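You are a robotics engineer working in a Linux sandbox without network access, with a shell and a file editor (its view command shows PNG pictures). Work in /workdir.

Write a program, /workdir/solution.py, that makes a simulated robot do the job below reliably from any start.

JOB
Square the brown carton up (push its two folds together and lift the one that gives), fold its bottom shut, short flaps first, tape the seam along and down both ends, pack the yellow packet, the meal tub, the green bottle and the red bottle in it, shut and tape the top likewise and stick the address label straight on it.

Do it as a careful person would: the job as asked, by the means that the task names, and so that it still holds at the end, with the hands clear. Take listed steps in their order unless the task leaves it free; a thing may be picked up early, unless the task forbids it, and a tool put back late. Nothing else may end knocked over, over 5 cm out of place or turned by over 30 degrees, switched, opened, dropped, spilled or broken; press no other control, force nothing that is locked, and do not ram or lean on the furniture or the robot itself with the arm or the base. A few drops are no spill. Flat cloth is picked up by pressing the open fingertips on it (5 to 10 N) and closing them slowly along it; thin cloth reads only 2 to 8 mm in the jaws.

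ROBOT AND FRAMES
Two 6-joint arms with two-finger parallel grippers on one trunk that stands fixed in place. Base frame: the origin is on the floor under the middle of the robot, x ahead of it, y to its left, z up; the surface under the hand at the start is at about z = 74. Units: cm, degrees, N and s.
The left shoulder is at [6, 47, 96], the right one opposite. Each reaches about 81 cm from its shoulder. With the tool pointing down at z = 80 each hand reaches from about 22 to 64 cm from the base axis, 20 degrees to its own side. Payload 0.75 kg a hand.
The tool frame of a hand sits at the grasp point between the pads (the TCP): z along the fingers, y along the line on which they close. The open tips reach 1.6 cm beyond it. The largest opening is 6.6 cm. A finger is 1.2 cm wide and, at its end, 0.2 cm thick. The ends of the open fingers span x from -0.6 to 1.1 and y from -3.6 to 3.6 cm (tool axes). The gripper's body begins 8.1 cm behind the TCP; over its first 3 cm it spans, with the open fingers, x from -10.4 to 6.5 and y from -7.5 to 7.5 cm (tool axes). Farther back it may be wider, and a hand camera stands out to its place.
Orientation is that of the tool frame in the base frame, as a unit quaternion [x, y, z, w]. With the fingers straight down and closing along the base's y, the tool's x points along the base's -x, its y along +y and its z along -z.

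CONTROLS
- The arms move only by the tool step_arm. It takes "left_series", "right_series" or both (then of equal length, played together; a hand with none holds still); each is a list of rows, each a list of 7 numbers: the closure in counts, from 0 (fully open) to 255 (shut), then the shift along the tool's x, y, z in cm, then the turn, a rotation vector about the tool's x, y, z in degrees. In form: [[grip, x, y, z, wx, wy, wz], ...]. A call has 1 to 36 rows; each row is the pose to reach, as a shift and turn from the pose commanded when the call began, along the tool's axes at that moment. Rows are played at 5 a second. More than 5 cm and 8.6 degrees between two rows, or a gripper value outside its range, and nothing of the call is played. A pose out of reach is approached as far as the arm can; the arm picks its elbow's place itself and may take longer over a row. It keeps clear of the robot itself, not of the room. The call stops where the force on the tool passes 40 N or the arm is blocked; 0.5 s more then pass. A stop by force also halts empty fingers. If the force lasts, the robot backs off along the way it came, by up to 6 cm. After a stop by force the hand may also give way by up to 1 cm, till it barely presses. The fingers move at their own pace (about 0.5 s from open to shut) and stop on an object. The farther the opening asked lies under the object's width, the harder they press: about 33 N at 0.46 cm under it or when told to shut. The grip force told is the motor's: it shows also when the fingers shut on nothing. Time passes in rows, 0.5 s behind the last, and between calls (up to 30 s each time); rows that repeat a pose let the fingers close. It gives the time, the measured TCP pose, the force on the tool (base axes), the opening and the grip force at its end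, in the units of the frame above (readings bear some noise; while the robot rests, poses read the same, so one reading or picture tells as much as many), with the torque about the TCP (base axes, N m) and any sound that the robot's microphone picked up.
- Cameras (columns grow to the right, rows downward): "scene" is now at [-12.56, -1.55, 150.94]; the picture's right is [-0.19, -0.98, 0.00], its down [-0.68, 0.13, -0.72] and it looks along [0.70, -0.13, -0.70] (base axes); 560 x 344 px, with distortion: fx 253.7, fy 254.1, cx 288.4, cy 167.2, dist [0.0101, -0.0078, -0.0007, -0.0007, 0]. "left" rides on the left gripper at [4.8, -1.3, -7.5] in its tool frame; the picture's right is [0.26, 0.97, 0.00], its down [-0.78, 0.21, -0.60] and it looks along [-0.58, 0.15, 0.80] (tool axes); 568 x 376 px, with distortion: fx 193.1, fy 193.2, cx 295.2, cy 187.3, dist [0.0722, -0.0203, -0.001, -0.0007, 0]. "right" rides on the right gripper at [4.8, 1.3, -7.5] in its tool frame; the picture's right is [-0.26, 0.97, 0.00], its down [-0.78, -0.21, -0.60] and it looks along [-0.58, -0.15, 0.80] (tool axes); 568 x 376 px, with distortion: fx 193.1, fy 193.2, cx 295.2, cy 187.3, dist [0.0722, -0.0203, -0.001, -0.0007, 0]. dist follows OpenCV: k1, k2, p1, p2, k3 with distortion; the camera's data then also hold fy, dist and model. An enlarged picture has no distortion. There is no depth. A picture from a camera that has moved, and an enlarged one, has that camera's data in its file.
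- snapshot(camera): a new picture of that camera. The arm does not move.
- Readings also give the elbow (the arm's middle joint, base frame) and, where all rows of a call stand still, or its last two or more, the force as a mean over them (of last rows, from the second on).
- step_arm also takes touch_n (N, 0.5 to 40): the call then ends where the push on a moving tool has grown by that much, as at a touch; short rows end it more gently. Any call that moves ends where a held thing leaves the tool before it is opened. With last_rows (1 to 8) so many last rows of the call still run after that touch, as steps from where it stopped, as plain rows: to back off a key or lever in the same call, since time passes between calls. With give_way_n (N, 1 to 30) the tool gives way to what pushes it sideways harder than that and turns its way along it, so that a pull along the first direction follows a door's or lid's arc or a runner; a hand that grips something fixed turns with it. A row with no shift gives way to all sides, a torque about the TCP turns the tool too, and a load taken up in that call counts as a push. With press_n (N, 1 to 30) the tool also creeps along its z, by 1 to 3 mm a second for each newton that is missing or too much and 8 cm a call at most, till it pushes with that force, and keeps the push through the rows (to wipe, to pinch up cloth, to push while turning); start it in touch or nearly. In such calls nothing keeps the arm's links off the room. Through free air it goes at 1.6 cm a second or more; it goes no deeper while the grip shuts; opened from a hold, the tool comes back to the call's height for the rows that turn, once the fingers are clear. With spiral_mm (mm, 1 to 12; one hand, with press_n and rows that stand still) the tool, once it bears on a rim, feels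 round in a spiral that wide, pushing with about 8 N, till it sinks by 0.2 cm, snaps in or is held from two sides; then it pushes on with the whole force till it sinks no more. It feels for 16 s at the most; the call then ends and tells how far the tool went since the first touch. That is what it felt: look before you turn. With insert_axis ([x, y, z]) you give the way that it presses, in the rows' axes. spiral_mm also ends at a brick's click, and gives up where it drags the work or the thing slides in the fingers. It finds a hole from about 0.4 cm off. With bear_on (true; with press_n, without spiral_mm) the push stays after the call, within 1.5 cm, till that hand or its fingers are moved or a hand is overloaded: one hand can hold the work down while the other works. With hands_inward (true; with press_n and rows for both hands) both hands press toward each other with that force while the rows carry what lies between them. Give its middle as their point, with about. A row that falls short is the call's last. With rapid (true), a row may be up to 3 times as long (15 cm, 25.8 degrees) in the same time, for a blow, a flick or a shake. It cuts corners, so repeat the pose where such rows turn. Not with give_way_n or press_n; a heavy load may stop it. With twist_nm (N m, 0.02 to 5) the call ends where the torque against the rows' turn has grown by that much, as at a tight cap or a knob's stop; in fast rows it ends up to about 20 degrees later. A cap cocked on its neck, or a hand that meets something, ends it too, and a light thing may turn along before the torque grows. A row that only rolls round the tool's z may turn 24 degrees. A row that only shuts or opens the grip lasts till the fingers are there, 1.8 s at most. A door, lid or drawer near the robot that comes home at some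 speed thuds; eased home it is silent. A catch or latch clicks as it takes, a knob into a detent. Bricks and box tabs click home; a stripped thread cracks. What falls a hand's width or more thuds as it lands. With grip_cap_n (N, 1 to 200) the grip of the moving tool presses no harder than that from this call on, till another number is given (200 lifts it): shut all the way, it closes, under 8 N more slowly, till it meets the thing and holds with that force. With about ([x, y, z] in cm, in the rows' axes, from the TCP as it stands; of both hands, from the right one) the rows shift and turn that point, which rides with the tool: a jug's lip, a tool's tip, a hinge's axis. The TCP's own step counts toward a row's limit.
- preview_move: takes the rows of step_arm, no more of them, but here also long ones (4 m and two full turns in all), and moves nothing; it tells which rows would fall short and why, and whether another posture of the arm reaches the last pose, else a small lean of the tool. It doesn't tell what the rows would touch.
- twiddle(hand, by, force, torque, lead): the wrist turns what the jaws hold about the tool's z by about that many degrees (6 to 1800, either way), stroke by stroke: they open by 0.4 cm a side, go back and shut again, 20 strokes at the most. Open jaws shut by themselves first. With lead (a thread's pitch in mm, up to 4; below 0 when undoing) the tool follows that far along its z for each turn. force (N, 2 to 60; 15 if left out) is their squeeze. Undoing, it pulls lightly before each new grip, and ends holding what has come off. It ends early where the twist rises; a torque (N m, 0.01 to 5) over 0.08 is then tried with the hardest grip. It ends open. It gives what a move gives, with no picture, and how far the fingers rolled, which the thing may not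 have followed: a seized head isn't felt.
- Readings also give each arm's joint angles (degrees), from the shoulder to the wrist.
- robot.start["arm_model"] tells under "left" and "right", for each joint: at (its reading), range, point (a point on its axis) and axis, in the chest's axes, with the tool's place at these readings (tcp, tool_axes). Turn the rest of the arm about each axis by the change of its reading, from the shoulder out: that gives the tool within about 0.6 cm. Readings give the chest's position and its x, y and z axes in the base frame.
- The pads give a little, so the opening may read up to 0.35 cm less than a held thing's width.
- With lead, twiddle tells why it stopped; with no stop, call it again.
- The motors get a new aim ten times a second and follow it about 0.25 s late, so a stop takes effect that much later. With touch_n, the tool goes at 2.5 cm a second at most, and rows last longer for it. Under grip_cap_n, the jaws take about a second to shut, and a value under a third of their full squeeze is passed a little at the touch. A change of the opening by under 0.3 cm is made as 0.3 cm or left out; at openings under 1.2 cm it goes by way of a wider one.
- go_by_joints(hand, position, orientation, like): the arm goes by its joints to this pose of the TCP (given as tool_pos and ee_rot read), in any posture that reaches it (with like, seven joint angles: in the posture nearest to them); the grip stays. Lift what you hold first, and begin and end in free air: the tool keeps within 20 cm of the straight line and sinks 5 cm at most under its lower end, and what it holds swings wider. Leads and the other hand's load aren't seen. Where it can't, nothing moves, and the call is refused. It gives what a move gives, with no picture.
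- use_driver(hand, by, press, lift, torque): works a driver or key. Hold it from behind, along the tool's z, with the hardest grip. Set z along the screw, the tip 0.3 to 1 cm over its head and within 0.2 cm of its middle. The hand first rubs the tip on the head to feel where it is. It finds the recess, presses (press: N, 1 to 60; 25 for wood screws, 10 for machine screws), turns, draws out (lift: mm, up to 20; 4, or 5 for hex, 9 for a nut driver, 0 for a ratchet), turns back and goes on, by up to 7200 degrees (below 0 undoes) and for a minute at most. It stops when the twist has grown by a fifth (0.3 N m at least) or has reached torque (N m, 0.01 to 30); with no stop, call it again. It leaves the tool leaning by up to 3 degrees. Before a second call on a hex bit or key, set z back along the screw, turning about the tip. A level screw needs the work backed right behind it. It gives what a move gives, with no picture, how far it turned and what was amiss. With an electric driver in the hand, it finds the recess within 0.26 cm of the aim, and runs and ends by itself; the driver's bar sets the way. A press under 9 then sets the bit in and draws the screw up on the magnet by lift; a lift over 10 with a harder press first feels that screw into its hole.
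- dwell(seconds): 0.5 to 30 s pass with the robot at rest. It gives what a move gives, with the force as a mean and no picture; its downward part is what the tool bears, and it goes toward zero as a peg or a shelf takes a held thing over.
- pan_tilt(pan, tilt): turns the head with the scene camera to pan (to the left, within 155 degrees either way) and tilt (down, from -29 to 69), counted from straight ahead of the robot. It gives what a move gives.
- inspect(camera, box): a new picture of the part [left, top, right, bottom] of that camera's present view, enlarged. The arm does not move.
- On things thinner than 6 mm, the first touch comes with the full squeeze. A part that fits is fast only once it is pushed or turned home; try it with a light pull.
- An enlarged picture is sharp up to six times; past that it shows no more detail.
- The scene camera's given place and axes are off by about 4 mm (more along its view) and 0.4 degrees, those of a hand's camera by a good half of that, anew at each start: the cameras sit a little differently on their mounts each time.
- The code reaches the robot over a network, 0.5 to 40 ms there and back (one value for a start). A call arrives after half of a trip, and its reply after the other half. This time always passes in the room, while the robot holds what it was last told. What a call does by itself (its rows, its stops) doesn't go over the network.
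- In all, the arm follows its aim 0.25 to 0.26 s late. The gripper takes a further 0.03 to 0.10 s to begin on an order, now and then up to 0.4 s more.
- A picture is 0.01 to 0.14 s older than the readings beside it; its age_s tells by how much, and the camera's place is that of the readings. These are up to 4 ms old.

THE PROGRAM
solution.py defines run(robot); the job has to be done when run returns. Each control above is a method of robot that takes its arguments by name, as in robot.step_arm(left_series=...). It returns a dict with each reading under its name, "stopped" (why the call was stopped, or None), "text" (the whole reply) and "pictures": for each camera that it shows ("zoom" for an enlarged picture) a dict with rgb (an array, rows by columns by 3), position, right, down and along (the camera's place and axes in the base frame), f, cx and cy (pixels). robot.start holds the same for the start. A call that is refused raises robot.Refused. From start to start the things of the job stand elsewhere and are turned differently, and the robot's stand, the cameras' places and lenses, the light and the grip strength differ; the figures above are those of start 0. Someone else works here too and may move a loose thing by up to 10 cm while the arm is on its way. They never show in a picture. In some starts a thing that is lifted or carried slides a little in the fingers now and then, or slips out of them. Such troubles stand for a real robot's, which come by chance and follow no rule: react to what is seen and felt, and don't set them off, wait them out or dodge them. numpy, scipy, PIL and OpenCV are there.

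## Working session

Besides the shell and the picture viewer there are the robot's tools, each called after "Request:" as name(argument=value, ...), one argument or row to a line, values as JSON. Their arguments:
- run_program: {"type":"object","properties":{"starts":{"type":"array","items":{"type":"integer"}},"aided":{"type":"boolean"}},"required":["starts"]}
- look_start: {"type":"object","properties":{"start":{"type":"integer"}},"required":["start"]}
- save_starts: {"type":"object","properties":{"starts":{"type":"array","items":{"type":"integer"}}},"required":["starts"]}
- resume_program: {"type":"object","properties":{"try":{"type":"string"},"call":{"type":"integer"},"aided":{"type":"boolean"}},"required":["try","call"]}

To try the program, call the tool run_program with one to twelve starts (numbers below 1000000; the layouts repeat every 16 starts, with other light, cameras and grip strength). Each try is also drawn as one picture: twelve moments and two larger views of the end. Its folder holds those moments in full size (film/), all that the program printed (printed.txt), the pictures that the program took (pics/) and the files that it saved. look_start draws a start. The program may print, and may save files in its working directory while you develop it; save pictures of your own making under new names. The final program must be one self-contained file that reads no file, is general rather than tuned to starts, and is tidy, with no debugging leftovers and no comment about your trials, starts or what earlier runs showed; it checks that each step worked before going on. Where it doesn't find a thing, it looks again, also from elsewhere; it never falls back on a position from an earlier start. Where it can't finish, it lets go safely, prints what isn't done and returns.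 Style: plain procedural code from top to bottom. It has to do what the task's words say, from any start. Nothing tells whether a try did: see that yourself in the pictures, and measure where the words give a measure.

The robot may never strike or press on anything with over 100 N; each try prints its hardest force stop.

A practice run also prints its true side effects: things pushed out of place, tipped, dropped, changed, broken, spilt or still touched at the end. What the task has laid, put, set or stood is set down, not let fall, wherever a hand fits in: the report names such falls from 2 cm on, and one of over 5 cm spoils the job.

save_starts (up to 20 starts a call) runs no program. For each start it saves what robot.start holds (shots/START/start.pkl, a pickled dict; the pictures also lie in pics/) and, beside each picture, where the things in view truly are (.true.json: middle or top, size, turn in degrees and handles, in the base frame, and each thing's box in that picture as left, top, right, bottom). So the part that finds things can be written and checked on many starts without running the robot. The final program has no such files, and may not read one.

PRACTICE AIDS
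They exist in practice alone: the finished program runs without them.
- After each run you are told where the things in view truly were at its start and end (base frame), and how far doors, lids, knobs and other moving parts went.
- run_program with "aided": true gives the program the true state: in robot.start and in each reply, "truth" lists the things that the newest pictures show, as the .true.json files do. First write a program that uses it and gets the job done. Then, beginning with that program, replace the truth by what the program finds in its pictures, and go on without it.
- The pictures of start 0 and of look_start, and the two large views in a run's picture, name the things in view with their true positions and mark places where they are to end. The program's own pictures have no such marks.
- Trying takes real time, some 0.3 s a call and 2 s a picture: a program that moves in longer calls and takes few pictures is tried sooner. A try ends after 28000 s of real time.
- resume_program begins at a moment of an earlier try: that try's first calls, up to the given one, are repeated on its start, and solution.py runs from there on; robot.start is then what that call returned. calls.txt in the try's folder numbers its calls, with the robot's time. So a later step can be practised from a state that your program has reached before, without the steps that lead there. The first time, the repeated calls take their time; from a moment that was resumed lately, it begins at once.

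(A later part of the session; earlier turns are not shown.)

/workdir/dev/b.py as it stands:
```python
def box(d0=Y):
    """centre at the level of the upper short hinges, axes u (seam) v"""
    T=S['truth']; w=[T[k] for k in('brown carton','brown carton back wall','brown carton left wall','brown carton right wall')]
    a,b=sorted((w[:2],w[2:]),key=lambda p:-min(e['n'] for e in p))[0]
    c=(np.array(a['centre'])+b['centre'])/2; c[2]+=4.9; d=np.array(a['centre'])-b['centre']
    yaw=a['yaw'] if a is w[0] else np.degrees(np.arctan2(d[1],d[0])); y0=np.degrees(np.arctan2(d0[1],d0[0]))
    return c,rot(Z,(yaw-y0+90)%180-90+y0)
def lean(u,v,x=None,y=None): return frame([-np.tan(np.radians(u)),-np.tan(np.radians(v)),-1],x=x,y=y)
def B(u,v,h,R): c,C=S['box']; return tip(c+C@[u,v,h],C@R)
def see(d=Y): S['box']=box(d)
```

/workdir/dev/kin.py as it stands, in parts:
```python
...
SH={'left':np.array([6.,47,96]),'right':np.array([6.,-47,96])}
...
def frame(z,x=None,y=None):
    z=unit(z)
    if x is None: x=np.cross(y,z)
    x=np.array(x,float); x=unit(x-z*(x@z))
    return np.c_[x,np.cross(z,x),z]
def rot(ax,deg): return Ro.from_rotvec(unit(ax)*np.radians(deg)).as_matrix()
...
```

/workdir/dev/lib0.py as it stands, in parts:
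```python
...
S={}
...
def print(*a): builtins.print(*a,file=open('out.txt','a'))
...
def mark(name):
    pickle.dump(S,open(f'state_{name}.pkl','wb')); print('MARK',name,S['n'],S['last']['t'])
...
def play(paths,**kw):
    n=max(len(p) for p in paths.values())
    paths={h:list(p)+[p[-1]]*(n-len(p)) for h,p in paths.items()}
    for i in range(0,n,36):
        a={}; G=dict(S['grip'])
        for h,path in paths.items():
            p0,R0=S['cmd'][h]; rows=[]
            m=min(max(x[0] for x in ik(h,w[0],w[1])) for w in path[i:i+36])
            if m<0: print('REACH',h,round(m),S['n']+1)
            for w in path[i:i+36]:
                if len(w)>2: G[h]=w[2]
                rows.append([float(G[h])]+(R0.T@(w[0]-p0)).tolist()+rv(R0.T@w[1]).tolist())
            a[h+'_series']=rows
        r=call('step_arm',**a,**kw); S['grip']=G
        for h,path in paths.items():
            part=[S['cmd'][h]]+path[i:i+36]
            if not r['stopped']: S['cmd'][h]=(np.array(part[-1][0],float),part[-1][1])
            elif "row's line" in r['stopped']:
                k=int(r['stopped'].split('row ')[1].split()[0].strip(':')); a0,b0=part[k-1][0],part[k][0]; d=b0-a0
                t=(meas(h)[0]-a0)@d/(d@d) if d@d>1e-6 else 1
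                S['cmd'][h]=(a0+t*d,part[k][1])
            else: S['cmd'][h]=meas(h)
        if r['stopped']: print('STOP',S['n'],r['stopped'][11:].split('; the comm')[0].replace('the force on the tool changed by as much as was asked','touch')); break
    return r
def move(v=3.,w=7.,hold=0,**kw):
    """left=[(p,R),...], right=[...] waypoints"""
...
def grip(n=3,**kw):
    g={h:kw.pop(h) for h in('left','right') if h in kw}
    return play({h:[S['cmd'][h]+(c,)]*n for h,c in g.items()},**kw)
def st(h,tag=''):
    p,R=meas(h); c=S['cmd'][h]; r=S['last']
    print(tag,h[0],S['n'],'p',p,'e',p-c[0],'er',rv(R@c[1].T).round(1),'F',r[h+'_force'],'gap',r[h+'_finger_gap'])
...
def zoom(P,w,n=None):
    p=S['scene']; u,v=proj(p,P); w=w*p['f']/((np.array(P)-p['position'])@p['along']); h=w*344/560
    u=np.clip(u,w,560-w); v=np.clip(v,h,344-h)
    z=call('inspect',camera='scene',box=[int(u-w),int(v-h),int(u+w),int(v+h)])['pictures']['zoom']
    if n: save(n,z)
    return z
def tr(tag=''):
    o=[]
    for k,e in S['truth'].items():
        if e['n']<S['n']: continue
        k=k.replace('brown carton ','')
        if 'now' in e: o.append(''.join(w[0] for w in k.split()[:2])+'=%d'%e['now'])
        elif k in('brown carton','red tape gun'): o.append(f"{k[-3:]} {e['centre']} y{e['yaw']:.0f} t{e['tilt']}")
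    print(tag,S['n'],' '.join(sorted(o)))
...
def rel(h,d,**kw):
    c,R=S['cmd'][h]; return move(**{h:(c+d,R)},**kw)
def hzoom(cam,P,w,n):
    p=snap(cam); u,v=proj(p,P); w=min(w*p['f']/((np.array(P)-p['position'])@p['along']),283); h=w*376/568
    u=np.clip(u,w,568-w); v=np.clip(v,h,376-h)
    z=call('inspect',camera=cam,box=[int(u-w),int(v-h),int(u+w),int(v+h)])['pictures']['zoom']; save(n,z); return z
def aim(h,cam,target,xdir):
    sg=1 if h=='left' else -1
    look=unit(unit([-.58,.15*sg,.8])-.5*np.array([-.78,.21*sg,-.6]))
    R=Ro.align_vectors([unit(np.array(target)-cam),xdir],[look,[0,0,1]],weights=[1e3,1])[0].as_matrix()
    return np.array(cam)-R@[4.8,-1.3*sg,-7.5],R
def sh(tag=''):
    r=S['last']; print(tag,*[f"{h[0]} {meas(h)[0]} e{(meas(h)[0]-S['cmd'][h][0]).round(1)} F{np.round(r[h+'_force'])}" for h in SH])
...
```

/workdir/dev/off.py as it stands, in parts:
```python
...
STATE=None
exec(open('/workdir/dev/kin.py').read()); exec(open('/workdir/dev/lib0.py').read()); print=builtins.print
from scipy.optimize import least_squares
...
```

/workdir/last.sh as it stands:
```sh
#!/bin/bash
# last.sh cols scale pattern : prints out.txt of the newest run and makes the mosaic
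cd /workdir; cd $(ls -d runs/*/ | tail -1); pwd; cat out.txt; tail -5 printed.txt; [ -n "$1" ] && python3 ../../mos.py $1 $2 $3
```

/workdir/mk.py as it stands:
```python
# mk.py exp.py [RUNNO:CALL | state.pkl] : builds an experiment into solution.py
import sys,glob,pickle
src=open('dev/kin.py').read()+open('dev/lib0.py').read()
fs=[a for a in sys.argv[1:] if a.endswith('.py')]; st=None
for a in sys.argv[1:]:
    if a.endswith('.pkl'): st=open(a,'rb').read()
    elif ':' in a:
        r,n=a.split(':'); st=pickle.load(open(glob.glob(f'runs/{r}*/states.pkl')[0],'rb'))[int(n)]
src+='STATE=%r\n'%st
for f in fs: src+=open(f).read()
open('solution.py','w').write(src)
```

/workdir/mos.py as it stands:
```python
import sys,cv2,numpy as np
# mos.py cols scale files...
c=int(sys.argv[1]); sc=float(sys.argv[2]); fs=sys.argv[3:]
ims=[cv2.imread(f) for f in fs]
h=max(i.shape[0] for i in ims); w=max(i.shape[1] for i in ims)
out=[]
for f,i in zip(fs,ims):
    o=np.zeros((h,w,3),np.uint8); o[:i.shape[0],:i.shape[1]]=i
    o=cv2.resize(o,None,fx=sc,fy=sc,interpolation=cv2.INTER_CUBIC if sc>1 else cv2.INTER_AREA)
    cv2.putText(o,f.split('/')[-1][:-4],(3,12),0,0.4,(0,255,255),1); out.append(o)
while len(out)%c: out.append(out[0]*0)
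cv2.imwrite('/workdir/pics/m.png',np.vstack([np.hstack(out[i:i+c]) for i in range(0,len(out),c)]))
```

```bash
cd /workdir && python3 -c "
import pickle
L=pickle.load(open('runs/032_start6/log.pkl','rb'))
for n,name,kw,r in L:
    if r.get('stopped'): print(r['text'][:700]); break
"
cat > dev/e22.py <<'E'
def cnt(g): return float(np.clip((6.6-g)/.0268,0,255))
def arc(t,r1=5.):
    r=np.interp(t,[-15,0,20,40,60],[7.2,6.8,r1+1,r1+.3,r1]); a=np.radians(t); return r*np.sin(a),r*np.cos(a)
def main():
    e=S['truth']['brown carton back bottom flap']; p=np.array(e['pivot'])
    R=frame([1,0,0],[0,-1,0]); C=rot(Z,-30); c=np.array([45,-11,91.8]); U0=C@X
    move(left=([36,24,108],D)); grip(right=100)
    move(right=[([30,-20,102],R),(p+[-12,0,.8],R)])
    move(right=(p+[1,0,.8],R),hold=1); grip(right=255); g=c+C@[-1,-7.5,.1]
    move(right=[(p+[-1,-1,6],rot(Y,20)@R),(p+[0,-3,11],rot(Y,50)@R),([48,-12,96],rot(Y,90)@R),(g+[0,0,3],C@D)],hold=1)
    move(right=(g,None),v=.5,hold=2); grip(right=0); tr()
    move(right=(g+[0,0,12],C@lean(-8,-20,-X))); see(U0); tr(); mark('up')
    RO_=lean(-5,-8,y=X)
    def F(d,h,g=6.6): return B(11-d+g/2+.3,0,h,RO_)+(cnt(g),)
    move(right=B(15,0,10,lean(-15,-22,y=X))); move(right=B(16.3,0,7,lean(-15,-22,y=X)))
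    def F2(t):
        d,h=arc(t); k=np.clip((t+15)/120,0,1); return B(11-d+3.6,0,h,lean(-15+10*k,-22+14*k,y=X))
    for a in(-15,30,75):
        play({'right':[F2(t) for t in range(a+5,a+46,5)]}); tr(a+45); st('right')
    play({'right':[F(4.3-1.3*t,-2.5-2*t,6.6-3.6*t) for t in np.linspace(.1,1,8)]+[F(3,-4.5,3)]*2}); tr('ob'); st('right'); zoom([45,-11,88],25,'a0')
    play({'right':[F(3+1.3*t,-4.5+2*t,3+3.6*t) for t in np.linspace(.2,1,5)]+[F2(t) for t in range(110,50,-10)]})
    move(right=B(8,-3,11,lean(-10,-25,y=X))); tr('rel'); see(U0); mark('ob')
    move(right=B(3,-11,11,lean(0,-40,y=X)),left=B(-14,2,11,lean(-45,8,-X)))
    def N(t): d,h=arc(t); return B(-11+d,2.5,h,lean(-45,8,-X))+(255,)
    grip(left=255); move(left=N(-15)[:2])
    for a in(-15,40):
        play({'left':[N(t) for t in range(a+5,a+56,5)]}); tr(a+55); st('left')
    see(U0)
    def LR(t): d,h=arc(t); return B(3,-7.5+d,h+.4,lean(0,-40,y=X))
    move(right=LR(-15))
    for a in(-15,40):
        play({'right':[LR(t) for t in range(a+5,a+56,5)]}); tr(a+55); st('right')
    zoom([45,-11,88],25,'a1'); mark('l1'); see(U0)
    RH=lean(-30,30,x=[-1,1,0])
    move(left=[B(-12,3,7,lean(-45,8,-X)),B(-13,4,11,lean(-45,8,-X))]); grip(left=0); tr()
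    def LL(t): d,h=arc(t,5.2); return B(-6,7.5-d-2.3,h+.4,RH)
    move(left=[B(-6,7,11,RH),LL(-15)])
    for a in(-15,40):
        play({'left':[LL(t) for t in range(a+5,a+56,5)]}); tr(a+55); st('left')
    zoom([45,-11,88],25,'a2')
    move(right=B(3,-12,10,lean(0,-40,y=X))); tr(); st('left'); zoom([45,-11,88],25,'a3'); mark('shut')
E
python3 mk.py dev/b.py dev/e22.py runs/020_start6/state_tube.pkl
```

```text
t: 161.8
left_tool_pos: [42.21, 10.73, 103.71]
left_ee_rot: [-0.009, 0.977, -0.21, 0.022]
left_force: [-1.4, 1.5, -1.1]
left_mean force: [4.11, -3.93, 0.58]
left_wrist_torque: [-0.1, 0.03, 0.02]
left_finger_gap: 0.0
left_gripper_force: 19.4
left_joint angles: [38.5, 18.4, 0.0, 72.9, 17.9, 71.8, 36.4]
left_elbow: [17.81, 37.6, 122.59]
right_tool_pos: [42.86, -20.45, 89.64]
right_ee_rot: [-0.032, 0.999, 0.005, 0.009]
right_force: [2.1, 1.2, 1.5]
right_mean force: [0.68, 0.15, 4.67]
right_wrist_torque: [0.01, 0.13, 0.05]
right_finger_gap: 4.96
right_gripper_force: 2.5
right_joint angles: [35.8, 23.4, 0.0, 89.4, 0.0, 66.1, 32.0]
right_elbow: [20.1, -36.79, 121.2]
right joints allow a turn about 
```

Request:
resume_program(
  try="020_start6",
  call=46,
  aided=true,
)

```text
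start 6: the program ran to its end; ended at 157 s after 35 calls; force stops 0; side effects: order right bottom is still touched; order front bottom is still touched; picture: runs/036_start6/film.png
truly, at the start (base frame, cm): brown carton middle [50.0, -4.0, 74.2], turned -90.0 degrees; yellow packet middle [54.6, 31.7, 75.7], turned -180.0 degrees; brown carton inside top [45.3, -4.0, 81.8], turned -90.0 degrees; meal tub middle [49.8, 24.4, 76.2], turned 177.0 degrees; green bottle middle [33.6, 21.8, 78.2], turned -9.0 degrees; red bottle middle [49.0, 13.8, 78.2], turned 50.0 degrees; address label middle [61.0, 17.0, 81.5], turned -90.0 degrees; brown carton left bottom flap middle [41.3, -0.5, 74.8], turned to 0.0 degrees (shut 90.0, open 0.0); brown carton front bottom flap middle [40.9, -4.0, 74.2], turned to 0.0 degrees (shut 90.0, open 0.0); brown carton back bottom flap middle [40.9, -19.0, 75.1], turned to 0.0 degrees (shut 90.0, open 0.0); brown carton left wall middle [50.0, -0.5, 74.8], turned to 2.0 degrees (shut 90.0, open 0.0); label feeder middle [63.6, 17.0, 77.7], turned -90.0 degrees; brown carton back wall middle [50.0, -19.0, 75.1], turned to 178.0 degrees (shut 90.0, open 0.0); brown carton left top flap middle [58.7, -0.5, 74.8], turned to 0.0 degrees (shut 90.0, open 0.0)
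truly, at the end (base frame, cm): brown carton middle [44.1, 1.3, 86.9], turned 144.0 degrees; yellow packet middle [54.6, 31.7, 75.7], turned -180.0 degrees; brown carton inside top [39.5, -4.9, 91.7], turned 144.0 degrees; meal tub middle [49.8, 24.4, 76.2], turned 177.0 degrees; green bottle middle [33.6, 21.8, 78.2], turned -9.0 degrees; red bottle middle [49.2, 14.1, 78.2], turned 50.0 degrees; address label middle [61.0, 17.0, 81.5], turned -90.0 degrees; brown carton front bottom flap middle [44.0, 1.3, 96.1], turned to 1.6 degrees (shut 90.0, open 0.0); brown carton right bottom flap middle [33.0, -0.3, 93.3], turned to 67.1 degrees (shut 90.0, open 0.0); brown carton left bottom flap middle [47.2, -10.4, 95.5], turned to 21.0 degrees (shut 90.0, open 0.0); brown carton back bottom flap middle [34.5, -10.6, 96.1], turned to 0.4 degrees (shut 90.0, open 0.0); brown carton right wall middle [30.3, 1.9, 86.8], turned to 87.4 degrees (shut 90.0, open 0.0); brown carton left wall middle [48.4, -11.3, 87.1], turned to 87.4 degrees (shut 90.0, open 0.0); brown carton back wall middle [34.5, -10.7, 86.9], turned to 92.6 degrees (shut 90.0, open 0.0); brown carton front top flap middle [44.5, 1.7, 77.9], turned to -8.0 degrees (shut 90.0, open 0.0); brown carton right top flap middle [30.3, 1.9, 78.1], turned to -0.9 degrees (shut 90.0, open 0.0)
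truly, parts that move: brown carton left bottom flap turns from 90 (shut) to 0 (open) degrees: 0 at the start, 0 to 47.8 on the way, 21 at the end; brown carton front bottom flap turns from 90 (shut) to 0 (open) degrees: 0 at the start, -3.3 to 1.6 on the way, 1.6 at the end; brown carton back bottom flap turns from 90 (shut) to 0 (open) degrees: 0 at the start, -2.9 to 1.8 on the way, 0.4 at the end; brown carton left wall turns from 90 (shut) to 0 (open) degrees: 2 at the start, 2 to 87.4 on the way, 87.4 at the end; brown carton back wall turns from 90 (shut) to 0 (open) degrees: 178 at the start, 92.6 to 178 on the way, 92.6 at the end; brown carton left top flap turns from 90 (shut) to 0 (open) degrees: 0 at the start, 0 to 0 on the way, 0 at the end; brown carton right wall turns from 90 (shut) to 0 (open) degrees: 85.7 at the start, 74.9 to 87.4 on the way, 87.4 at the end; brown carton back top flap turns from 90 (shut) to 0 (open) degrees: 0 at the start, -3.4 to 4.1 on the way, 4.1 at the end
```

```bash
cd /workdir && ./last.sh 2 0.9 'a?.png'
```

```text
/workdir/runs/036_start6
 54 bb=0 bt=0 bw=97 fb=1 lb=0 lw=82 rb=0 rt=0 rw=82 ton [49.6, -4.1, 86.9] y149 t90
 55 bb=0 bt=0 bw=97 fb=1 lb=0 lw=82 rb=0 rt=0 rw=82 ton [49.6, -4.1, 86.9] y149 t90
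MARK up 55 110.4
30 58 bb=0 bt=1 bw=97 fb=-1 lb=26 lt=0 lw=82 rb=0 rw=82 ton [49.5, -4.2, 86.9] y149 t90
 r 58 p [ 54.87 -16.88  99.66] e [ 0.54 -0.23  1.53] er [ 1.4 -1.9 -0.8] F [3.4, 0.6, 8.2] gap 6.51
75 59 bb=0 bt=1 bw=98 fb=-1 lb=16 lt=0 lw=81 rb=0 rw=81 ton [45.1, -0.6, 86.9] y147 t90
 r 59 p [ 52.83 -15.99  94.94] e [ 0.07 -0.43  0.34] er [ 0.1 -0.4 -0.5] F [-7.3, -6.1, -1.4] gap 6.54
120 60 bb=0 bt=-2 bw=98 fb=-1 lb=18 lt=0 lw=81 rb=0 rw=81 ton [45.0, 0.2, 87.1] y148 t90
 r 60 p [ 53.23 -15.32  92.81] e [-0.06  0.45  1.97] er [ 1.6 -1.6 -0.5] F [-3.6, -2.0, 13.0] gap 6.46
ob 61 bb=0 bt=-3 bw=95 fb=-1 lb=47 lt=0 lw=85 rb=0 rw=85 ton [47.1, -0.5, 88.6] y145 t91
 r 61 p [ 53.76 -15.53  91.38] e [ 0.87 -0.    2.54] er [ 2.  -2.4 -1.1] F [3.9, 1.0, 17.3] gap 3.01
rel 64 bb=0 bt=0 bw=95 fb=-1 lb=21 lt=0 lw=84 rb=0 rw=84 ton [44.6, 0.7, 86.9] y146 t90
MARK ob 64 128.2
40 68 bb=0 bw=98 fb=-1 ft=1 lb=21 lw=81 rb=1 rt=0 rw=81 ton [47.2, -1.1, 86.9] y144 t90
 l 68 p [32.87  1.82 96.51] e [-1.3   0.07 -0.65] er [ 2.4  1.9 -1.1] F [-3.5, 6.5, 0.1] gap 0.0
95 69 bb=0 bt=0 bw=100 fb=-1 ft=0 lb=21 rb=1 rt=0 rw=79 ton [48.9, -2.9, 86.9] y143 t90
 l 69 p [34.39  0.43 93.13] e [-1.08 -0.44  0.47] er [ 0.9  1.1 -1.3] F [-0.9, -1.0, 6.1] gap 0.0
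40 71 bb=1 bt=0 bw=100 fb=-1 lb=21 lw=79 rb=1 rt=0 rw=79 ton [51.3, 0.2, 86.9] y146 t90
 r 71 p [ 42.43 -14.6   97.25] e [-0.12 -0.4  -0.08] er [-0.4  0.  -0.4] F [-5.1, -4.5, -0.5] gap 6.59
95 72 bb=1 bt=0 bw=100 fb=-1 lb=21 lw=79 rb=1 rt=0 rw=79 ton [52.7, 1.9, 86.9] y147 t90
 r 72 p [ 43.76 -13.07  93.52] e [ 0.26 -0.13  0.69] er [ 0.5 -0.8 -0.4] F [0.7, 0.5, 3.8] gap 6.59
MARK l1 73 144.3
 75 bb=1 bt=0 bw=100 fb=-1 lb=21 lt=0 lw=79 rb=1 rw=79 ton [52.7, 1.9, 86.9] y147 t90
40 77 bb=0 bt=2 bw=105 fb=-3 lb=21 lt=0 lw=75 rb=6 rw=75 ton [53.3, 0.9, 86.9] y148 t90
 l 77 p [ 45.95   3.89 100.24] e [2.8  2.13 2.43] er [-1.3 -0.3  4.3] F [8.3, 5.9, 19.5] gap 6.58
95 78 bb=-2 bt=4 bw=105 fb=-3 lb=21 lt=0 lw=74 rb=19 rw=74 ton [53.2, 0.8, 86.9] y148 t90
 l 78 p [46.96  2.79 99.91] e [4.7  2.41 6.77] er [-5.8 -2.3  7.9] F [8.4, 8.9, 34.4] gap 6.59
 80 bb=0 bw=92 fb=1 ft=-8 lb=21 lw=87 rb=67 rt=0 rw=87 ton [44.1, 1.3, 86.9] y144 t90
 l 80 p [42.69  0.15 95.24] e [ 0.43 -0.23  2.1 ] er [-1.5  0.4  1.5] F [5.3, -2.6, 15.5] gap 6.5
MARK shut 81 156.6
real 114
```

View /workdir/pics/m.png

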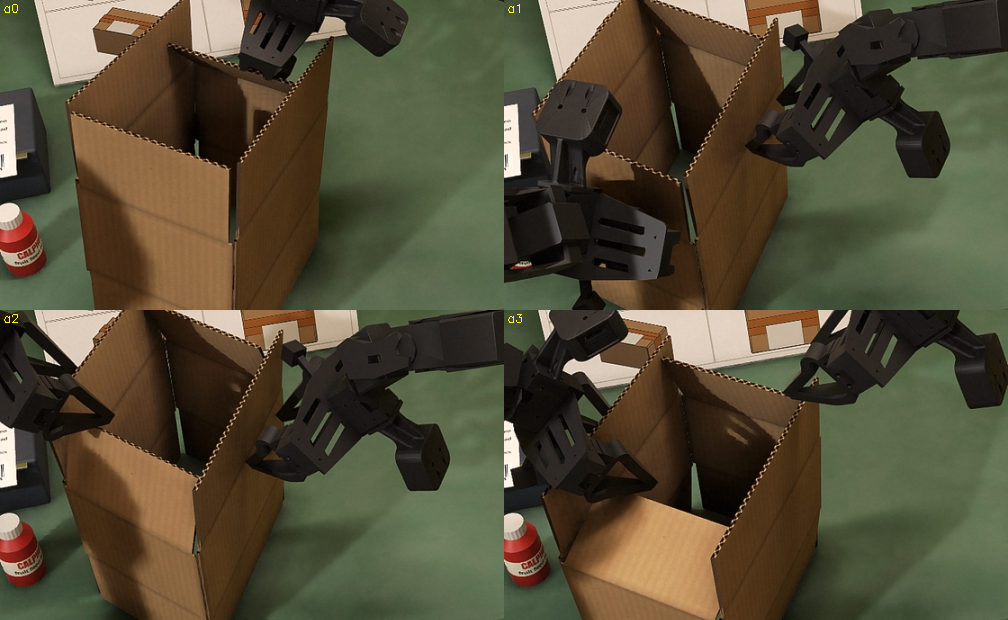

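```bash
cd /workdir
cat >> dev/b.py <<'E'
def cnt(g): return float(np.clip((6.6-g)/.0268,0,255))
def arc(t,r1=5.):
    r=np.interp(t,[-20,0,20,40,60],[6.6,6.2,r1+.8,r1+.3,r1]); a=np.radians(t); return r*np.sin(a),r*np.cos(a)
E
python3 - <<'E'
s=open('/workdir/dev/lib0.py').read()
s=s.replace("""            if not r['stopped']: S['cmd']""","""            if r['stopped'] and 'left the tool' in r['stopped']: print(r['text'][r['text'].find('stopped'):][:300])
            if not r['stopped']: S['cmd']""")
open('/workdir/dev/lib0.py','w').write(s)
E
cat > dev/e22.py <<'E'
def main():
    e=S['truth']['brown carton back bottom flap']; p=np.array(e['pivot'])
    R=frame([1,0,0],[0,-1,0]); C=rot(Z,-50); c=np.array([43,-11,91.8]); U0=C@X
    move(left=([36,24,108],D)); grip(right=100)
    move(right=[([30,-20,102],R),(p+[-12,0,.8],R)])
    move(right=(p+[1,0,.8],R),hold=1); grip(right=255); g=c+C@[-1,-7.5,.1]
    move(right=[(p+[-1,-1,6],rot(Y,20)@R),(p+[0,-3,11],rot(Y,50)@R),([48,-12,96],rot(Y,90)@R),(g+[0,0,3],C@D)],hold=1)
    move(right=(g,None),v=.5,hold=2); grip(right=60,left=60); tr()
    move(right=(g+[0,0,12],C@lean(-8,-20,-X))); see(U0); tr(); mark('up')
    def sq(t): d,h=arc(t,4.8); return dict(left=B(-11+d,0,h,lean(-35,0,-X)),right=B(11-d,0,h,lean(10,0,-X)))
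    move(left=B(-14,0,11,lean(-35,0,-X)),right=B(13.5,-3,10.5,lean(0,-15,-X))); move(**sq(-20)); tr()
    for a in(-20,25,70):
        play({h:[sq(t)[h] for t in range(a+5,a+46,5)] for h in SH}); tr(a+45); sh()
    zoom([45,-11,88],25,'a0')
    play({h:[sq(t)[h] for t in range(105,30,-10)] for h in SH}); 
    move(left=B(-14,5,12,lean(-35,0,-X)),right=B(10,-1,10,lean(0,-12,y=X))); tr('rel'); see(U0); mark('sq'); grip(right=0,left=0)
    RO_=lean(0,0,y=X)
    def F(d,h,g=6.6): return B(11-d+g/2+.3,0,h,RO_)+(cnt(g),)
    move(right=F(4.8,5)[:2]); move(right=F(4.8,-2.5)[:2],v=.7); tr('in'); st('right')
    play({'right':[F(4.8-1.6*t,-2.5-2*t,6.6-3.4*t) for t in np.linspace(.1,1,8)]+[F(3.2,-4.5,3.2)]*2}); tr('ob'); st('right'); zoom([45,-11,88],25,'a1')
    play({'right':[F(3.2+1.6*t,-4.5+2*t,3.2+3.4*t) for t in np.linspace(.2,1,5)]})
    move(right=[F(4.8,4)[:2],B(10,-3,11,lean(0,-20,y=X))],v=1.5); tr('rel'); see(U0); mark('ob')
E
python3 mk.py dev/b.py dev/e22.py runs/020_start6/state_tube.pkl
```

```text
(no output)
```

Request:
resume_program(
  try="020_start6",
  call=46,
  aided=true,
)

```text
start 6: the program ran to its end; ended at 140 s after 24 calls; force stops 0; side effects: none; picture: runs/037_start6/film.png
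truly, at the start (base frame, cm): brown carton middle [50.0, -4.0, 74.2], turned -90.0 degrees; yellow packet middle [54.6, 31.7, 75.7], turned -180.0 degrees; brown carton inside top [45.3, -4.0, 81.8], turned -90.0 degrees; meal tub middle [49.8, 24.4, 76.2], turned 177.0 degrees; green bottle middle [33.6, 21.8, 78.2], turned -9.0 degrees; red bottle middle [49.0, 13.8, 78.2], turned 50.0 degrees; address label middle [61.0, 17.0, 81.5], turned -90.0 degrees; brown carton left bottom flap middle [41.3, -0.5, 74.8], turned to 0.0 degrees (shut 90.0, open 0.0); brown carton front bottom flap middle [40.9, -4.0, 74.2], turned to 0.0 degrees (shut 90.0, open 0.0); brown carton back bottom flap middle [40.9, -19.0, 75.1], turned to 0.0 degrees (shut 90.0, open 0.0); brown carton left wall middle [50.0, -0.5, 74.8], turned to 2.0 degrees (shut 90.0, open 0.0); label feeder middle [63.6, 17.0, 77.7], turned -90.0 degrees; brown carton back wall middle [50.0, -19.0, 75.1], turned to 178.0 degrees (shut 90.0, open 0.0); brown carton left top flap middle [58.7, -0.5, 74.8], turned to 0.0 degrees (shut 90.0, open 0.0)
truly, at the end (base frame, cm): brown carton middle [43.9, 1.9, 86.9], turned 177.0 degrees; yellow packet middle [54.6, 31.7, 75.7], turned -180.0 degrees; brown carton inside top [43.5, -5.7, 91.6], turned 177.0 degrees; meal tub middle [49.8, 24.4, 76.2], turned 177.0 degrees; green bottle middle [33.6, 21.8, 78.2], turned -9.0 degrees; red bottle middle [49.2, 14.1, 78.2], turned 50.0 degrees; address label middle [61.0, 17.0, 81.5], turned -90.0 degrees; brown carton front bottom flap middle [43.9, 2.0, 96.0], turned to -1.4 degrees (shut 90.0, open 0.0); brown carton left bottom flap middle [51.8, -5.7, 95.6], turned to 1.4 degrees (shut 90.0, open 0.0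); brown carton right bottom flap middle [29.6, -4.4, 95.6], turned to 0.9 degrees (shut 90.0, open 0.0); brown carton back bottom flap middle [37.5, -12.0, 96.0], turned to 0.1 degrees (shut 90.0, open 0.0); brown carton left wall middle [51.8, -5.7, 86.9], turned to 67.7 degrees (shut 90.0, open 0.0); brown carton right wall middle [29.5, -4.4, 86.9], turned to 67.7 degrees (shut 90.0, open 0.0); brown carton back wall middle [37.5, -12.0, 86.9], turned to 112.3 degrees (shut 90.0, open 0.0); brown carton front top flap middle [43.9, 1.8, 77.8], turned to 1.1 degrees (shut 90.0, open 0.0); brown carton right top flap middle [29.6, -4.4, 78.2], turned to 0.1 degrees (shut 90.0, open 0.0)
truly, parts that move: brown carton left bottom flap turns from 90 (shut) to 0 (open) degrees: 0 at the start, 0 to 3.8 on the way, 1.4 at the end; brown carton front bottom flap turns from 90 (shut) to 0 (open) degrees: 0 at the start, -1.5 to 1.1 on the way, -1.4 at the end; brown carton back bottom flap turns from 90 (shut) to 0 (open) degrees: 0 at the start, -0.4 to 0.1 on the way, 0.1 at the end; brown carton left wall turns from 90 (shut) to 0 (open) degrees: 2 at the start, 2 to 85.7 on the way, 67.7 at the end; brown carton back wall turns from 90 (shut) to 0 (open) degrees: 178 at the start, 94.3 to 178 on the way, 112.3 at the end; brown carton left top flap turns from 90 (shut) to 0 (open) degrees: 0 at the start, 0 to 0 on the way, 0 at the end; brown carton right wall turns from 90 (shut) to 0 (open) degrees: 85.7 at the start, 35.2 to 85.7 on the way, 67.7 at the end; brown carton back top flap turns from 90 (shut) to 0 (open) degrees: 0 at the start, -0.9 to 0.9 on the way, -0.1 at the end
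```

```bash
cd /workdir && ./last.sh 2 0.9 'a?.png'
```

```text
/workdir/runs/037_start6
 54 bb=0 bt=0 bw=97 fb=1 lb=0 lw=82 rb=0 rt=0 rw=82 ton [49.7, -6.0, 86.9] y129 t90
 55 bb=0 bt=0 bw=97 fb=1 lb=0 lw=82 rb=0 rt=0 rw=82 ton [49.7, -6.0, 86.9] y129 t90
MARK up 55 110.8
 57 bb=0 bw=97 fb=1 lb=0 lt=0 lw=82 rb=0 rt=0 rw=82 ton [49.7, -6.0, 86.9] y129 t90
25 58 bb=0 bw=126 fb=0 lb=2 lt=0 lw=53 rb=3 rt=0 rw=53 ton [47.8, -5.7, 86.9] y165 t90
 l [35.86 -2.8  97.2 ] e[-1.4 -0.1 -1. ] F[-6. 10. -2.] r [ 49.51 -17.7   97.58] e[ 0.6 -0.5 -0.7] F[13.  6.  2.]
70 59 bb=0 bw=138 fb=0 lb=3 lt=0 lw=41 rb=1 rt=0 rw=41 ton [46.4, -5.0, 86.9] y-172 t90
 l [36.92 -4.63 94.26] e[-1.7 -0.2 -0.6] F[-7. 10.  2.] r [ 48.28 -16.14  94.65] e[ 0.7 -0.6 -0.3] F[12.  6.  3.]
115 60 bb=0 bt=0 bw=144 fb=-1 lb=3 lt=0 lw=35 rb=1 rw=35 ton [46.9, -5.6, 86.9] y-169 t90
 l [37.38 -5.62 93.82] e[-1.1 -1.3  2.6] F[ 1. -4. 17.] r [ 48.15 -15.84  92.1 ] e[ 0.5 -0.2  0.8] F[1. 0. 4.]
rel 63 bb=0 bw=114 fb=-1 ft=0 lb=1 lt=0 lw=65 rb=0 rw=65 ton [44.4, 1.5, 86.9] y177 t90
MARK sq 63 126.6
REACH right -30 65
REACH right -29 66
in 66 bb=0 bt=0 bw=114 fb=-1 ft=0 lb=1 lt=0 lw=65 rb=0 ton [44.4, 1.6, 86.9] y177 t90
 r 66 p [ 50.34 -10.26  92.22] e [-0.38 -4.15  1.32] er [  3.7  -1.9 -17.3] F [11.4, 9.2, 4.4] gap 6.59
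REACH right -19 67
ob 67 bb=0 bt=0 bw=114 fb=-1 ft=1 lb=1 lt=0 lw=65 rb=0 ton [44.4, 1.7, 86.9] y177 t90
 r 67 p [ 50.66 -10.    92.27] e [ 0.04 -3.89  3.37] er [  5.1  -3.6 -17.1] F [6.3, 3.2, 14.4] gap 3.34
REACH right -19 69
REACH right -28 70
rel 70 bb=0 bw=112 fb=-1 ft=1 lb=1 lw=67 rb=0 rt=0 rw=67 ton [43.9, 1.9, 86.9] y177 t90
MARK ob 70 140.0
real 91
```

View /workdir/pics/m.png

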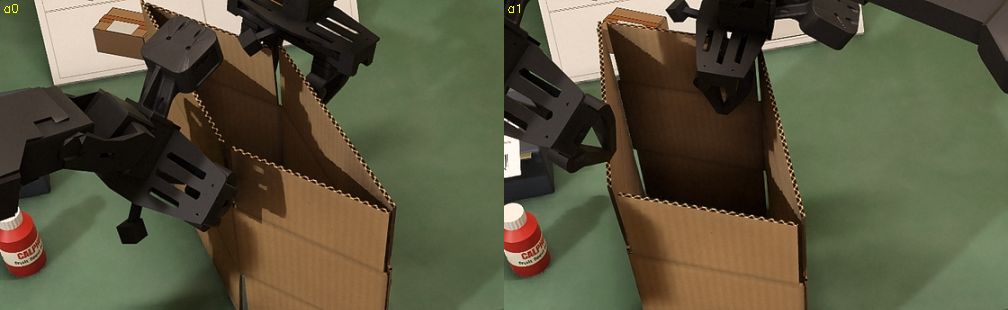

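```bash
cd /workdir && for r in 022 030 035; do echo == $r; cut -c1-170 runs/${r}_start6/out.txt | head -24; done
cat > dev/e23.py <<'E'
def main():
    c,C=S['box']
    for i,(u,v) in enumerate(((-12,-7.5),(10,-7.5))):
        P=c+C@[u,v,7.7]
        p,R=aim('right',P+[0,0,16],P,[1,1,0])
        move(right=(p,R)); hzoom('right',P,4,'a%d'%i)
    P=c+C@[-12,-7.5,4]; p,R=aim('right',P+[-14,0,4],P,[0,1,0]); move(right=[([28,-20,112],None),(p,R)]);  hzoom('right',P,8,'a2')
    move(right=([28,-30,112],D)); zoom(c+C@[12,7.5,4],7,'a3')
E
python3 mk.py dev/b.py dev/e23.py 037:55
```

```text
== 022
state mismatch
[ 42.6 -10.7  91.8]
MARK pre 62 115.8
45 63 bb=-2 bw=97 fb=0 lb=23 lt=0 lw=83 rb=40 rt=0 rw=83 ton [35.2, -10.7, 86.9] y-90 t90
 l [43.79 -1.34 96.96] e[ 1.1  1.6 -0.8] F[-9. 18.  0.] r [ 43.13 -20.02  97.85] e[ 0.4 -1.6  0.1] F[-7. -9.  0.]
rel 64 bb=-1 bw=97 fb=0 lb=8 lt=0 lw=82 rb=17 rt=0 rw=82 ton [34.7, -10.9, 86.9] y-88 t90
90 65 bb=-1 bw=92 fb=-1 lb=81 lt=0 lw=87 rb=81 rt=0 rw=87 ton [35.3, -11.8, 86.9] y-87 t90
 l [43.56 -4.1  94.24] e[0.9 0.9 0.6] F[2. 2. 9.] r [ 43.29 -16.95  94.51] e[ 0.6 -0.5  0.9] F[ 2. -2.  6.]
rel 66 bb=-1 bw=93 fb=-1 lb=41 lt=0 lw=86 rb=40 rt=0 rw=86 ton [34.2, -12.0, 86.9] y-85 t90
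120 67 bb=-1 bw=92 fb=-1 lb=129 lt=0 lw=87 rb=106 rt=0 rw=87 ton [34.6, -12.2, 86.9] y-85 t90
 l [41.57 -4.82 90.17] e[-1.1 -0.4 -0.4] F[ 5. -7.  4.] r [ 42.93 -16.9   91.42] e[0.2 0.1 0.8] F[1. 1. 5.]
rel 69 bb=-1 bw=92 fb=-1 lb=66 lt=0 lw=87 rb=54 rt=0 rw=87 ton [34.2, -12.0, 86.9] y-86 t90
140 70 bb=0 bw=92 fb=-1 lb=131 lt=0 lw=87 rb=124 rt=0 rw=87 ton [34.0, -11.6, 87.1] y-86 t90
 l [41.22 -4.43 89.83] e[-1.5 -1.3  0.9] F[  7. -11.  12.] r [ 42.61 -17.44  89.9 ] e[-0.1  0.8  1. ] F[1. 3. 5.]
rel 71 bb=0 bw=92 fb=-1 lb=72 lt=0 lw=87 rb=64 rt=0 rw=87 ton [33.9, -11.4, 86.9] y-86 t90
later 72 bb=0 bw=92 fb=-1 lb=72 lt=0 lw=87 rb=64 rt=0 rw=87 ton [33.9, -11.4, 86.9] y-86 t90
real 55
== 030
 75 bb=0 bt=0 bw=92 fb=-1 ft=1 lb=72 lw=87 rb=64 rw=87 ton [33.9, -11.4, 86.9] y-86 t90
 l [ 29.   -11.3   98.72] e[-1.  -0.2 -0.8] F[ 4. -6.  2.] r [ 53.44 -11.59 100.01] e[ 0.1 -0.1  0.6] F[2. 1. 4.]
-1 77 bb=0 bt=0 bw=92 fb=0 ft=1 lb=72 lw=87 rb=64 rw=87 ton [33.4, -11.3, 86.9] y-87 t90
 l [ 31.48 -11.22  98.41] e[-1.5 -0.3 -1.1] F[-7. 12. -2.] r [ 50.87 -12.1   98.7 ] e[ 0.5 -0.4 -0.7] F[13.  5.  1.]
1 78 bb=7 bt=0 bw=89 fb=5 ft=1 lb=72 lw=90 rb=64 rw=90 ton [33.2, -11.5, 86.9] y-93 t90
 l [ 32.26 -11.49  98.41] e[-2.7 -0.7 -1.1] F[-10.  15.  -2.] r [ 49.45 -12.83  98.83] e[ 1.1 -1.  -0.6] F[14.  4.  0.]
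2 79 bb=7 bt=0 bw=89 fb=5 ft=1 lb=72 lw=90 rb=64 rw=90 ton [33.1, -11.8, 86.9] y-94 t90
 l [ 32.18 -11.9   98.34] e[-3.8 -1.2 -0.5] F[-14.  14.   3.] r [ 49.28 -13.47  98.88] e[ 1.9 -1.6  0.1] F[16.  2.  4.]
3 80 bb=7 bt=0 bw=89 fb=5 ft=3 lb=72 lw=90 rb=64 rw=90 ton [33.1, -11.9, 86.9] y-96 t90
 l [ 32.16 -12.36  97.98] e[-4.8 -1.7  0.5] F[-12.  11.   9.] r [ 49.22 -14.09  98.97] e[ 2.9 -2.2  1.5] F[21.  1.  9.]
3.7 82 bb=7 bt=-3 bw=89 fb=5 ft=5 lb=72 lw=90 rb=64 rw=90 ton [32.7, -11.8, 86.9] y-99 t90
 l [ 31.68 -12.43  96.88] e[-5.9 -2.8  0.7] F[-9. -7. 12.] r [ 48.64 -14.53  99.02] e[ 2.9 -1.5  2.9] F[21.  3. 17.]
4.2 83 bb=7 bt=-7 bw=89 fb=5 ft=10 lb=72 lw=90 rb=65 rw=90 ton [32.1, -11.7, 86.8] y-100 t90
 l [ 31.07 -11.93  95.74] e[-7.  -3.4  0.8] F[-10.  -8.  12.] r [ 48.02 -14.83  98.71] e[ 2.7 -0.8  3.9] F[22.  6. 23.]
4.5 84 bb=7 bt=-9 bw=89 fb=5 ft=12 lb=72 lw=90 rb=65 rw=90 ton [31.8, -11.6, 86.7] y-100 t90
 l [ 30.68 -11.24  94.25] e[-7.6 -3.7  0.4] F[-10. -11.   9.] r [ 47.69 -14.77  98.78] e[2.6 0.3 5. ] F[22. 10. 30.]
STOP 85 row 3 (right hand): the force on the tool passed its limit at 40 N (the readings are from after the stop)
4.5 85 bb=7 bw=89 fb=4 ft=1 lb=72 lt=0 lw=90 rb=65 rw=90 ton [32.1, -11.6, 86.9] y-101 t90
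 l [ 30.76 -11.25  94.21] e[0. 0. 0.] F[ 0. -2.  1.] r [ 47.91 -14.91  98.98] e[0. 0. 0.] F[-2. -2.  1.]
 87 bb=0 bt=0 bw=91 fb=1 ft=0 lb=71 lw=88 rb=64 rw=88 ton [36.4, -7.7, 86.9] y-125 t90
real 28
== 035
corner 89 bb=0 bw=92 fb=-1 ft=1 lb=97 lt=0 lw=87 rb=99 rw=87 ton [33.2, -11.2, 86.9] y-85 t90
 l 89 p [34.09 -4.18 93.31] e [-0.5  -0.59  1.09] er [0.1 0.8 0.2] F [3.1, -2.6, 16.4] gap 6.59
pinched 90 bb=0 bw=92 fb=-4 ft=0 lb=96 lt=0 lw=87 rb=99 rw=87 ton [33.6, -11.1, 86.9] y-85 t90
 l 90 p [32.71 -4.23 93.33] e [-0.09 -0.48  1.11] er [-0.3  0.7 -0.4] F [4.3, -5.0, 15.8] gap 0.3
moved 92 bb=0 bw=92 fb=-4 ft=-2 lb=96 lt=0 lw=87 rb=99 rw=87 ton [35.7, -14.7, 86.9] y-71 t90
6.5 94 bb=17 bw=92 fb=0 ft=2 lb=96 lt=0 lw=87 rb=99 rw=87 ton [34.5, -15.3, 86.8] y-71 t86
 r 94 p [49.75 -9.94 98.76] e [ 0.89 -0.49 -0.28] er [-0.1 -0.3 -0.9] F [14.3, 7.2, 3.0] gap 0.0
5 95 bb=32 bw=92 fb=-1 ft=6 lb=93 lt=0 lw=87 rb=99 rw=87 ton [34.3, -15.4, 86.8] y-71 t88
 r 95 p [ 48.22 -10.3   97.61] e [ 0.78 -0.36  0.07] er [-0.  -0.9 -0.5] F [12.3, 5.0, 3.4] gap 0.0
3.5 96 bb=53 bw=92 fb=-3 ft=10 lb=93 lt=0 lw=87 rb=99 rw=87 ton [34.2, -15.4, 86.8] y-71 t89
 r 96 p [ 46.6  -11.54  95.97] e [-0.08  0.78  0.43] er [ 0.8 -0.6  0.4] F [9.3, 7.8, 4.1] gap 0.0
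3 97 bb=60 bw=92 fb=-3 ft=10 lb=93 lt=0 lw=87 rb=99 rw=87 ton [34.1, -15.4, 86.8] y-71 t90
 r 97 p [ 47.27 -12.75  95.26] e [0.74 0.68 2.02] er [ 2.1 -1.8 -0.9] F [9.0, 5.9, 10.5] gap 0.0
MARK l1 98 208.4
 100 bb=33 bt=0 bw=92 fb=0 lb=81 lw=87 rb=99 rt=0 rw=87 ton [30.7, -13.1, 86.9] y-87 t90
6.5 103 bb=31 bt=0 bw=92 fb=0 ft=1 lb=80 lw=87 rb=99 rw=87 ton [30.5, -12.6, 86.9] y-92 t90
 l 103 p [ 29.25 -11.18  97.53] e [-2.12 -0.68 -1.57] er [ 2.8  2.2 -1.6] F [-5.6, 10.3, -2.2] gap 0.0
5 104 bb=30 bt=0 bw=92 fb=1 ft=1 lb=80 lw=87 rb=99 rw=87 ton [30.7, -12.6, 87.2] y-92 t91
 l 104 p [ 29.58 -11.61  96.28] e [-3.29 -1.19 -1.32] er [ 2.7  2.5 -2.5] F [-6.5, 6.4, 1.4] gap 0.0
3.5 105 bb=30 bt=1 bw=92 fb=1 ft=1 lb=80 lw=87 rb=99 rw=87 ton [31.1, -12.5, 87.2] y-93 t91
 l 105 p [ 29.93 -11.11  94.12] e [-4.38 -1.76 -1.48] er [ 2.6  2.6 -3.5] F [-5.9, -6.1, 2.2] gap 0.0
3 106 bb=30 bt=2 bw=92 fb=1 ft=0 lb=80 lw=87 rb=99 rw=87 ton [31.3, -12.3, 86.9] y-93 t90
 l 106 p [ 30.08 -10.36  92.39] e [-4.68 -2.04 -0.91] er [ 1.9  2.2 -4.1] F [-6.3, -4.6, 4.0] gap 0.0
MARK l2 107 225.2
```

Request:
resume_program(
  try="037_start6",
  call=55,
  aided=true,
)

```text
start 6: the program ran to its end; ended at 122 s after 11 calls; force stops 0; side effects: none; picture: runs/038_start6/film.png
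truly, at the start (base frame, cm): brown carton middle [50.0, -4.0, 74.2], turned -90.0 degrees; yellow packet middle [54.6, 31.7, 75.7], turned -180.0 degrees; brown carton inside top [45.3, -4.0, 81.8], turned -90.0 degrees; meal tub middle [49.8, 24.4, 76.2], turned 177.0 degrees; green bottle middle [33.6, 21.8, 78.2], turned -9.0 degrees; red bottle middle [49.0, 13.8, 78.2], turned 50.0 degrees; address label middle [61.0, 17.0, 81.5], turned -90.0 degrees; brown carton left bottom flap middle [41.3, -0.5, 74.8], turned to 0.0 degrees (shut 90.0, open 0.0); brown carton front bottom flap middle [40.9, -4.0, 74.2], turned to 0.0 degrees (shut 90.0, open 0.0); brown carton back bottom flap middle [40.9, -19.0, 75.1], turned to 0.0 degrees (shut 90.0, open 0.0); brown carton left wall middle [50.0, -0.5, 74.8], turned to 2.0 degrees (shut 90.0, open 0.0); label feeder middle [63.6, 17.0, 77.7], turned -90.0 degrees; brown carton back wall middle [50.0, -19.0, 75.1], turned to 178.0 degrees (shut 90.0, open 0.0); brown carton left top flap middle [58.7, -0.5, 74.8], turned to 0.0 degrees (shut 90.0, open 0.0)
truly, at the end (base frame, cm): brown carton middle [49.7, -6.0, 86.9], turned 129.0 degrees; yellow packet middle [54.6, 31.7, 75.7], turned -180.0 degrees; brown carton inside top [43.7, -10.9, 91.6], turned 129.0 degrees; meal tub middle [49.8, 24.4, 76.2], turned 177.0 degrees; green bottle middle [33.6, 21.8, 78.2], turned -9.0 degrees; red bottle middle [49.2, 14.1, 78.2], turned 50.0 degrees; address label middle [61.0, 17.0, 81.5], turned -90.0 degrees; brown carton right bottom flap middle [36.1, -1.4, 95.6], turned to 0.1 degrees (shut 90.0, open 0.0); brown carton back bottom flap middle [36.6, -14.1, 96.0], turned to -0.0 degrees (shut 90.0, open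 0.0); brown carton left bottom flap middle [50.2, -18.7, 95.6], turned to 0.0 degrees (shut 90.0, open 0.0); brown carton right wall middle [36.1, -1.4, 86.9], turned to 82.3 degrees (shut 90.0, open 0.0); brown carton front bottom flap middle [49.6, -6.1, 96.0], turned to 1.1 degrees (shut 90.0, open 0.0); brown carton back wall middle [36.6, -14.1, 86.9], turned to 97.7 degrees (shut 90.0, open 0.0); brown carton left wall middle [50.2, -18.7, 86.9], turned to 82.3 degrees (shut 90.0, open 0.0); brown carton right top flap middle [36.1, -1.4, 78.2], turned to 0.1 degrees (shut 90.0, open 0.0); label feeder middle [63.6, 17.0, 77.7], turned -90.0 degrees
truly, parts that move: brown carton left bottom flap turns from 90 (shut) to 0 (open) degrees: 0 at the start, 0 to 0 on the way, 0 at the end; brown carton front bottom flap turns from 90 (shut) to 0 (open) degrees: 0 at the start, 0 to 1.1 on the way, 1.1 at the end; brown carton back bottom flap turns from 90 (shut) to 0 (open) degrees: 0 at the start, 0 to 0 on the way, -0 at the end; brown carton left wall turns from 90 (shut) to 0 (open) degrees: 2 at the start, 2 to 85.7 on the way, 82.3 at the end; brown carton back wall turns from 90 (shut) to 0 (open) degrees: 178 at the start, 94.3 to 178 on the way, 97.7 at the end; brown carton left top flap turns from 90 (shut) to 0 (open) degrees: 0 at the start, 0 to 0 on the way, 0 at the end; brown carton right wall turns from 90 (shut) to 0 (open) degrees: 85.7 at the start, 82.3 to 85.7 on the way, 82.3 at the end; brown carton back top flap turns from 90 (shut) to 0 (open) degrees: 0 at the start, -0.1 to 0 on the way, -0 at the end
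```

```bash
cd /workdir && ./last.sh 2 0.9 'a?.png'
```

```text
/workdir/runs/038_start6
REACH right -1 56
REACH right -2 59
real 19
```

View /workdir/pics/m.png

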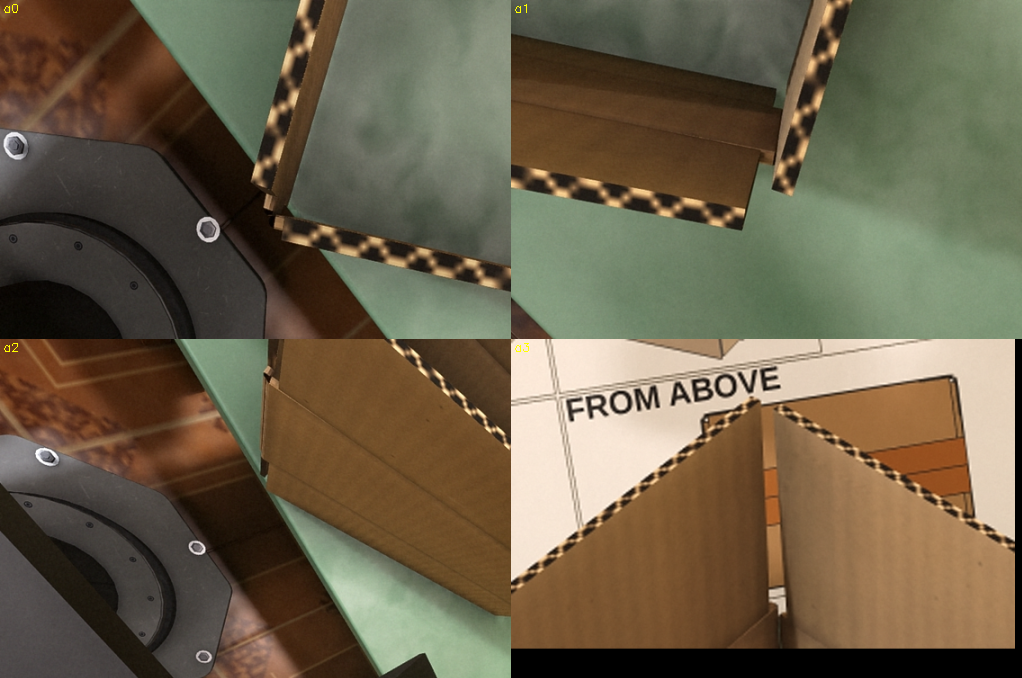

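```bash
cd /workdir
cat > dev/e22.py <<'E'
def main():
    e=S['truth']['brown carton back bottom flap']; p=np.array(e['pivot'])+[0,-5,0]
    R=rot(Z,25)@frame([1,0,0],[0,-1,0]); C=rot(Z,-70); c=np.array([43,-11,91.8]); U0=C@X
    move(left=([36,24,108],D)); grip(right=100)
    move(right=[([30,-25,102],R),(p+[0,0,.8]-13*R[:,2],R)])
    move(right=(p+[1,0,.8],R),hold=1); grip(right=255); g=c+C@[5,7.5,.1]
    move(right=[(p+[-1,-1,6],rot(Y,20)@R),(p+[0,-3,11],rot(Y,50)@R),(g+[0,0,3],rot(Z,20)@rot(Y,90)@R)],hold=1)
    move(right=(g,None),v=.5,hold=2); grip(left=0); see(U0); tr(); mark('up')
    RC=lean(-35,0,-X)
    def N(t): d,h=arc(t,4.); return B(-11+d,8.3,h,RC)
    move(left=B(-17,8.3,9,RC)); move(left=N(-20)); tr()
    for a in(-20,20,60):
        play({'left':[N(t) for t in range(a+5,a+41,5)]}); tr(a+40); sh()
    see(U0)
    play({'left':[B(-7,8.3-.8*t,-.7,RC)+(255*t,) for t in np.linspace(.1,1,8)]+[B(-7,7.5,-.7,RC)]*2}); tr('pinched'); st('left'); zoom([44,-8,88],25,'a0')
    grip(right=60); rel('right',-12*S['cmd']['right'][1][:,2]); see(U0); mark('held'); grip(right=0)
    def F(d,h,g=6.6,k=0): return B(11-d+g/2+.3,1.5,h,lean(k,-5,y=X))+(cnt(g),)
    move(right=[F(-2,10)[:2],F(*arc(-20))[:2]])
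    for a in(-20,25,70):
        play({'right':[F(*arc(t)) for t in range(a+5,a+46,5)]}); tr(a+45); st('right')
    play({'right':[F(4.5-1.3*t,-2.2-2.3*t,6.6-3.4*t) for t in np.linspace(.1,1,8)]+[F(3.2,-4.5,3.2)]*2}); tr('ob'); st('right'); zoom([45,-11,88],25,'a1')
    play({'right':[F(3.2+1.6*t,-4.5+2*t,3.2+3.4*t) for t in np.linspace(.2,1,5)]})
    move(right=[F(4.8,4)[:2],B(10,-3,11,lean(0,-20,y=X))],v=1.5); tr('rel'); see(U0); mark('ob')
E
python3 mk.py dev/b.py dev/e22.py runs/020_start6/state_tube.pkl
```

```text
(no output)
```

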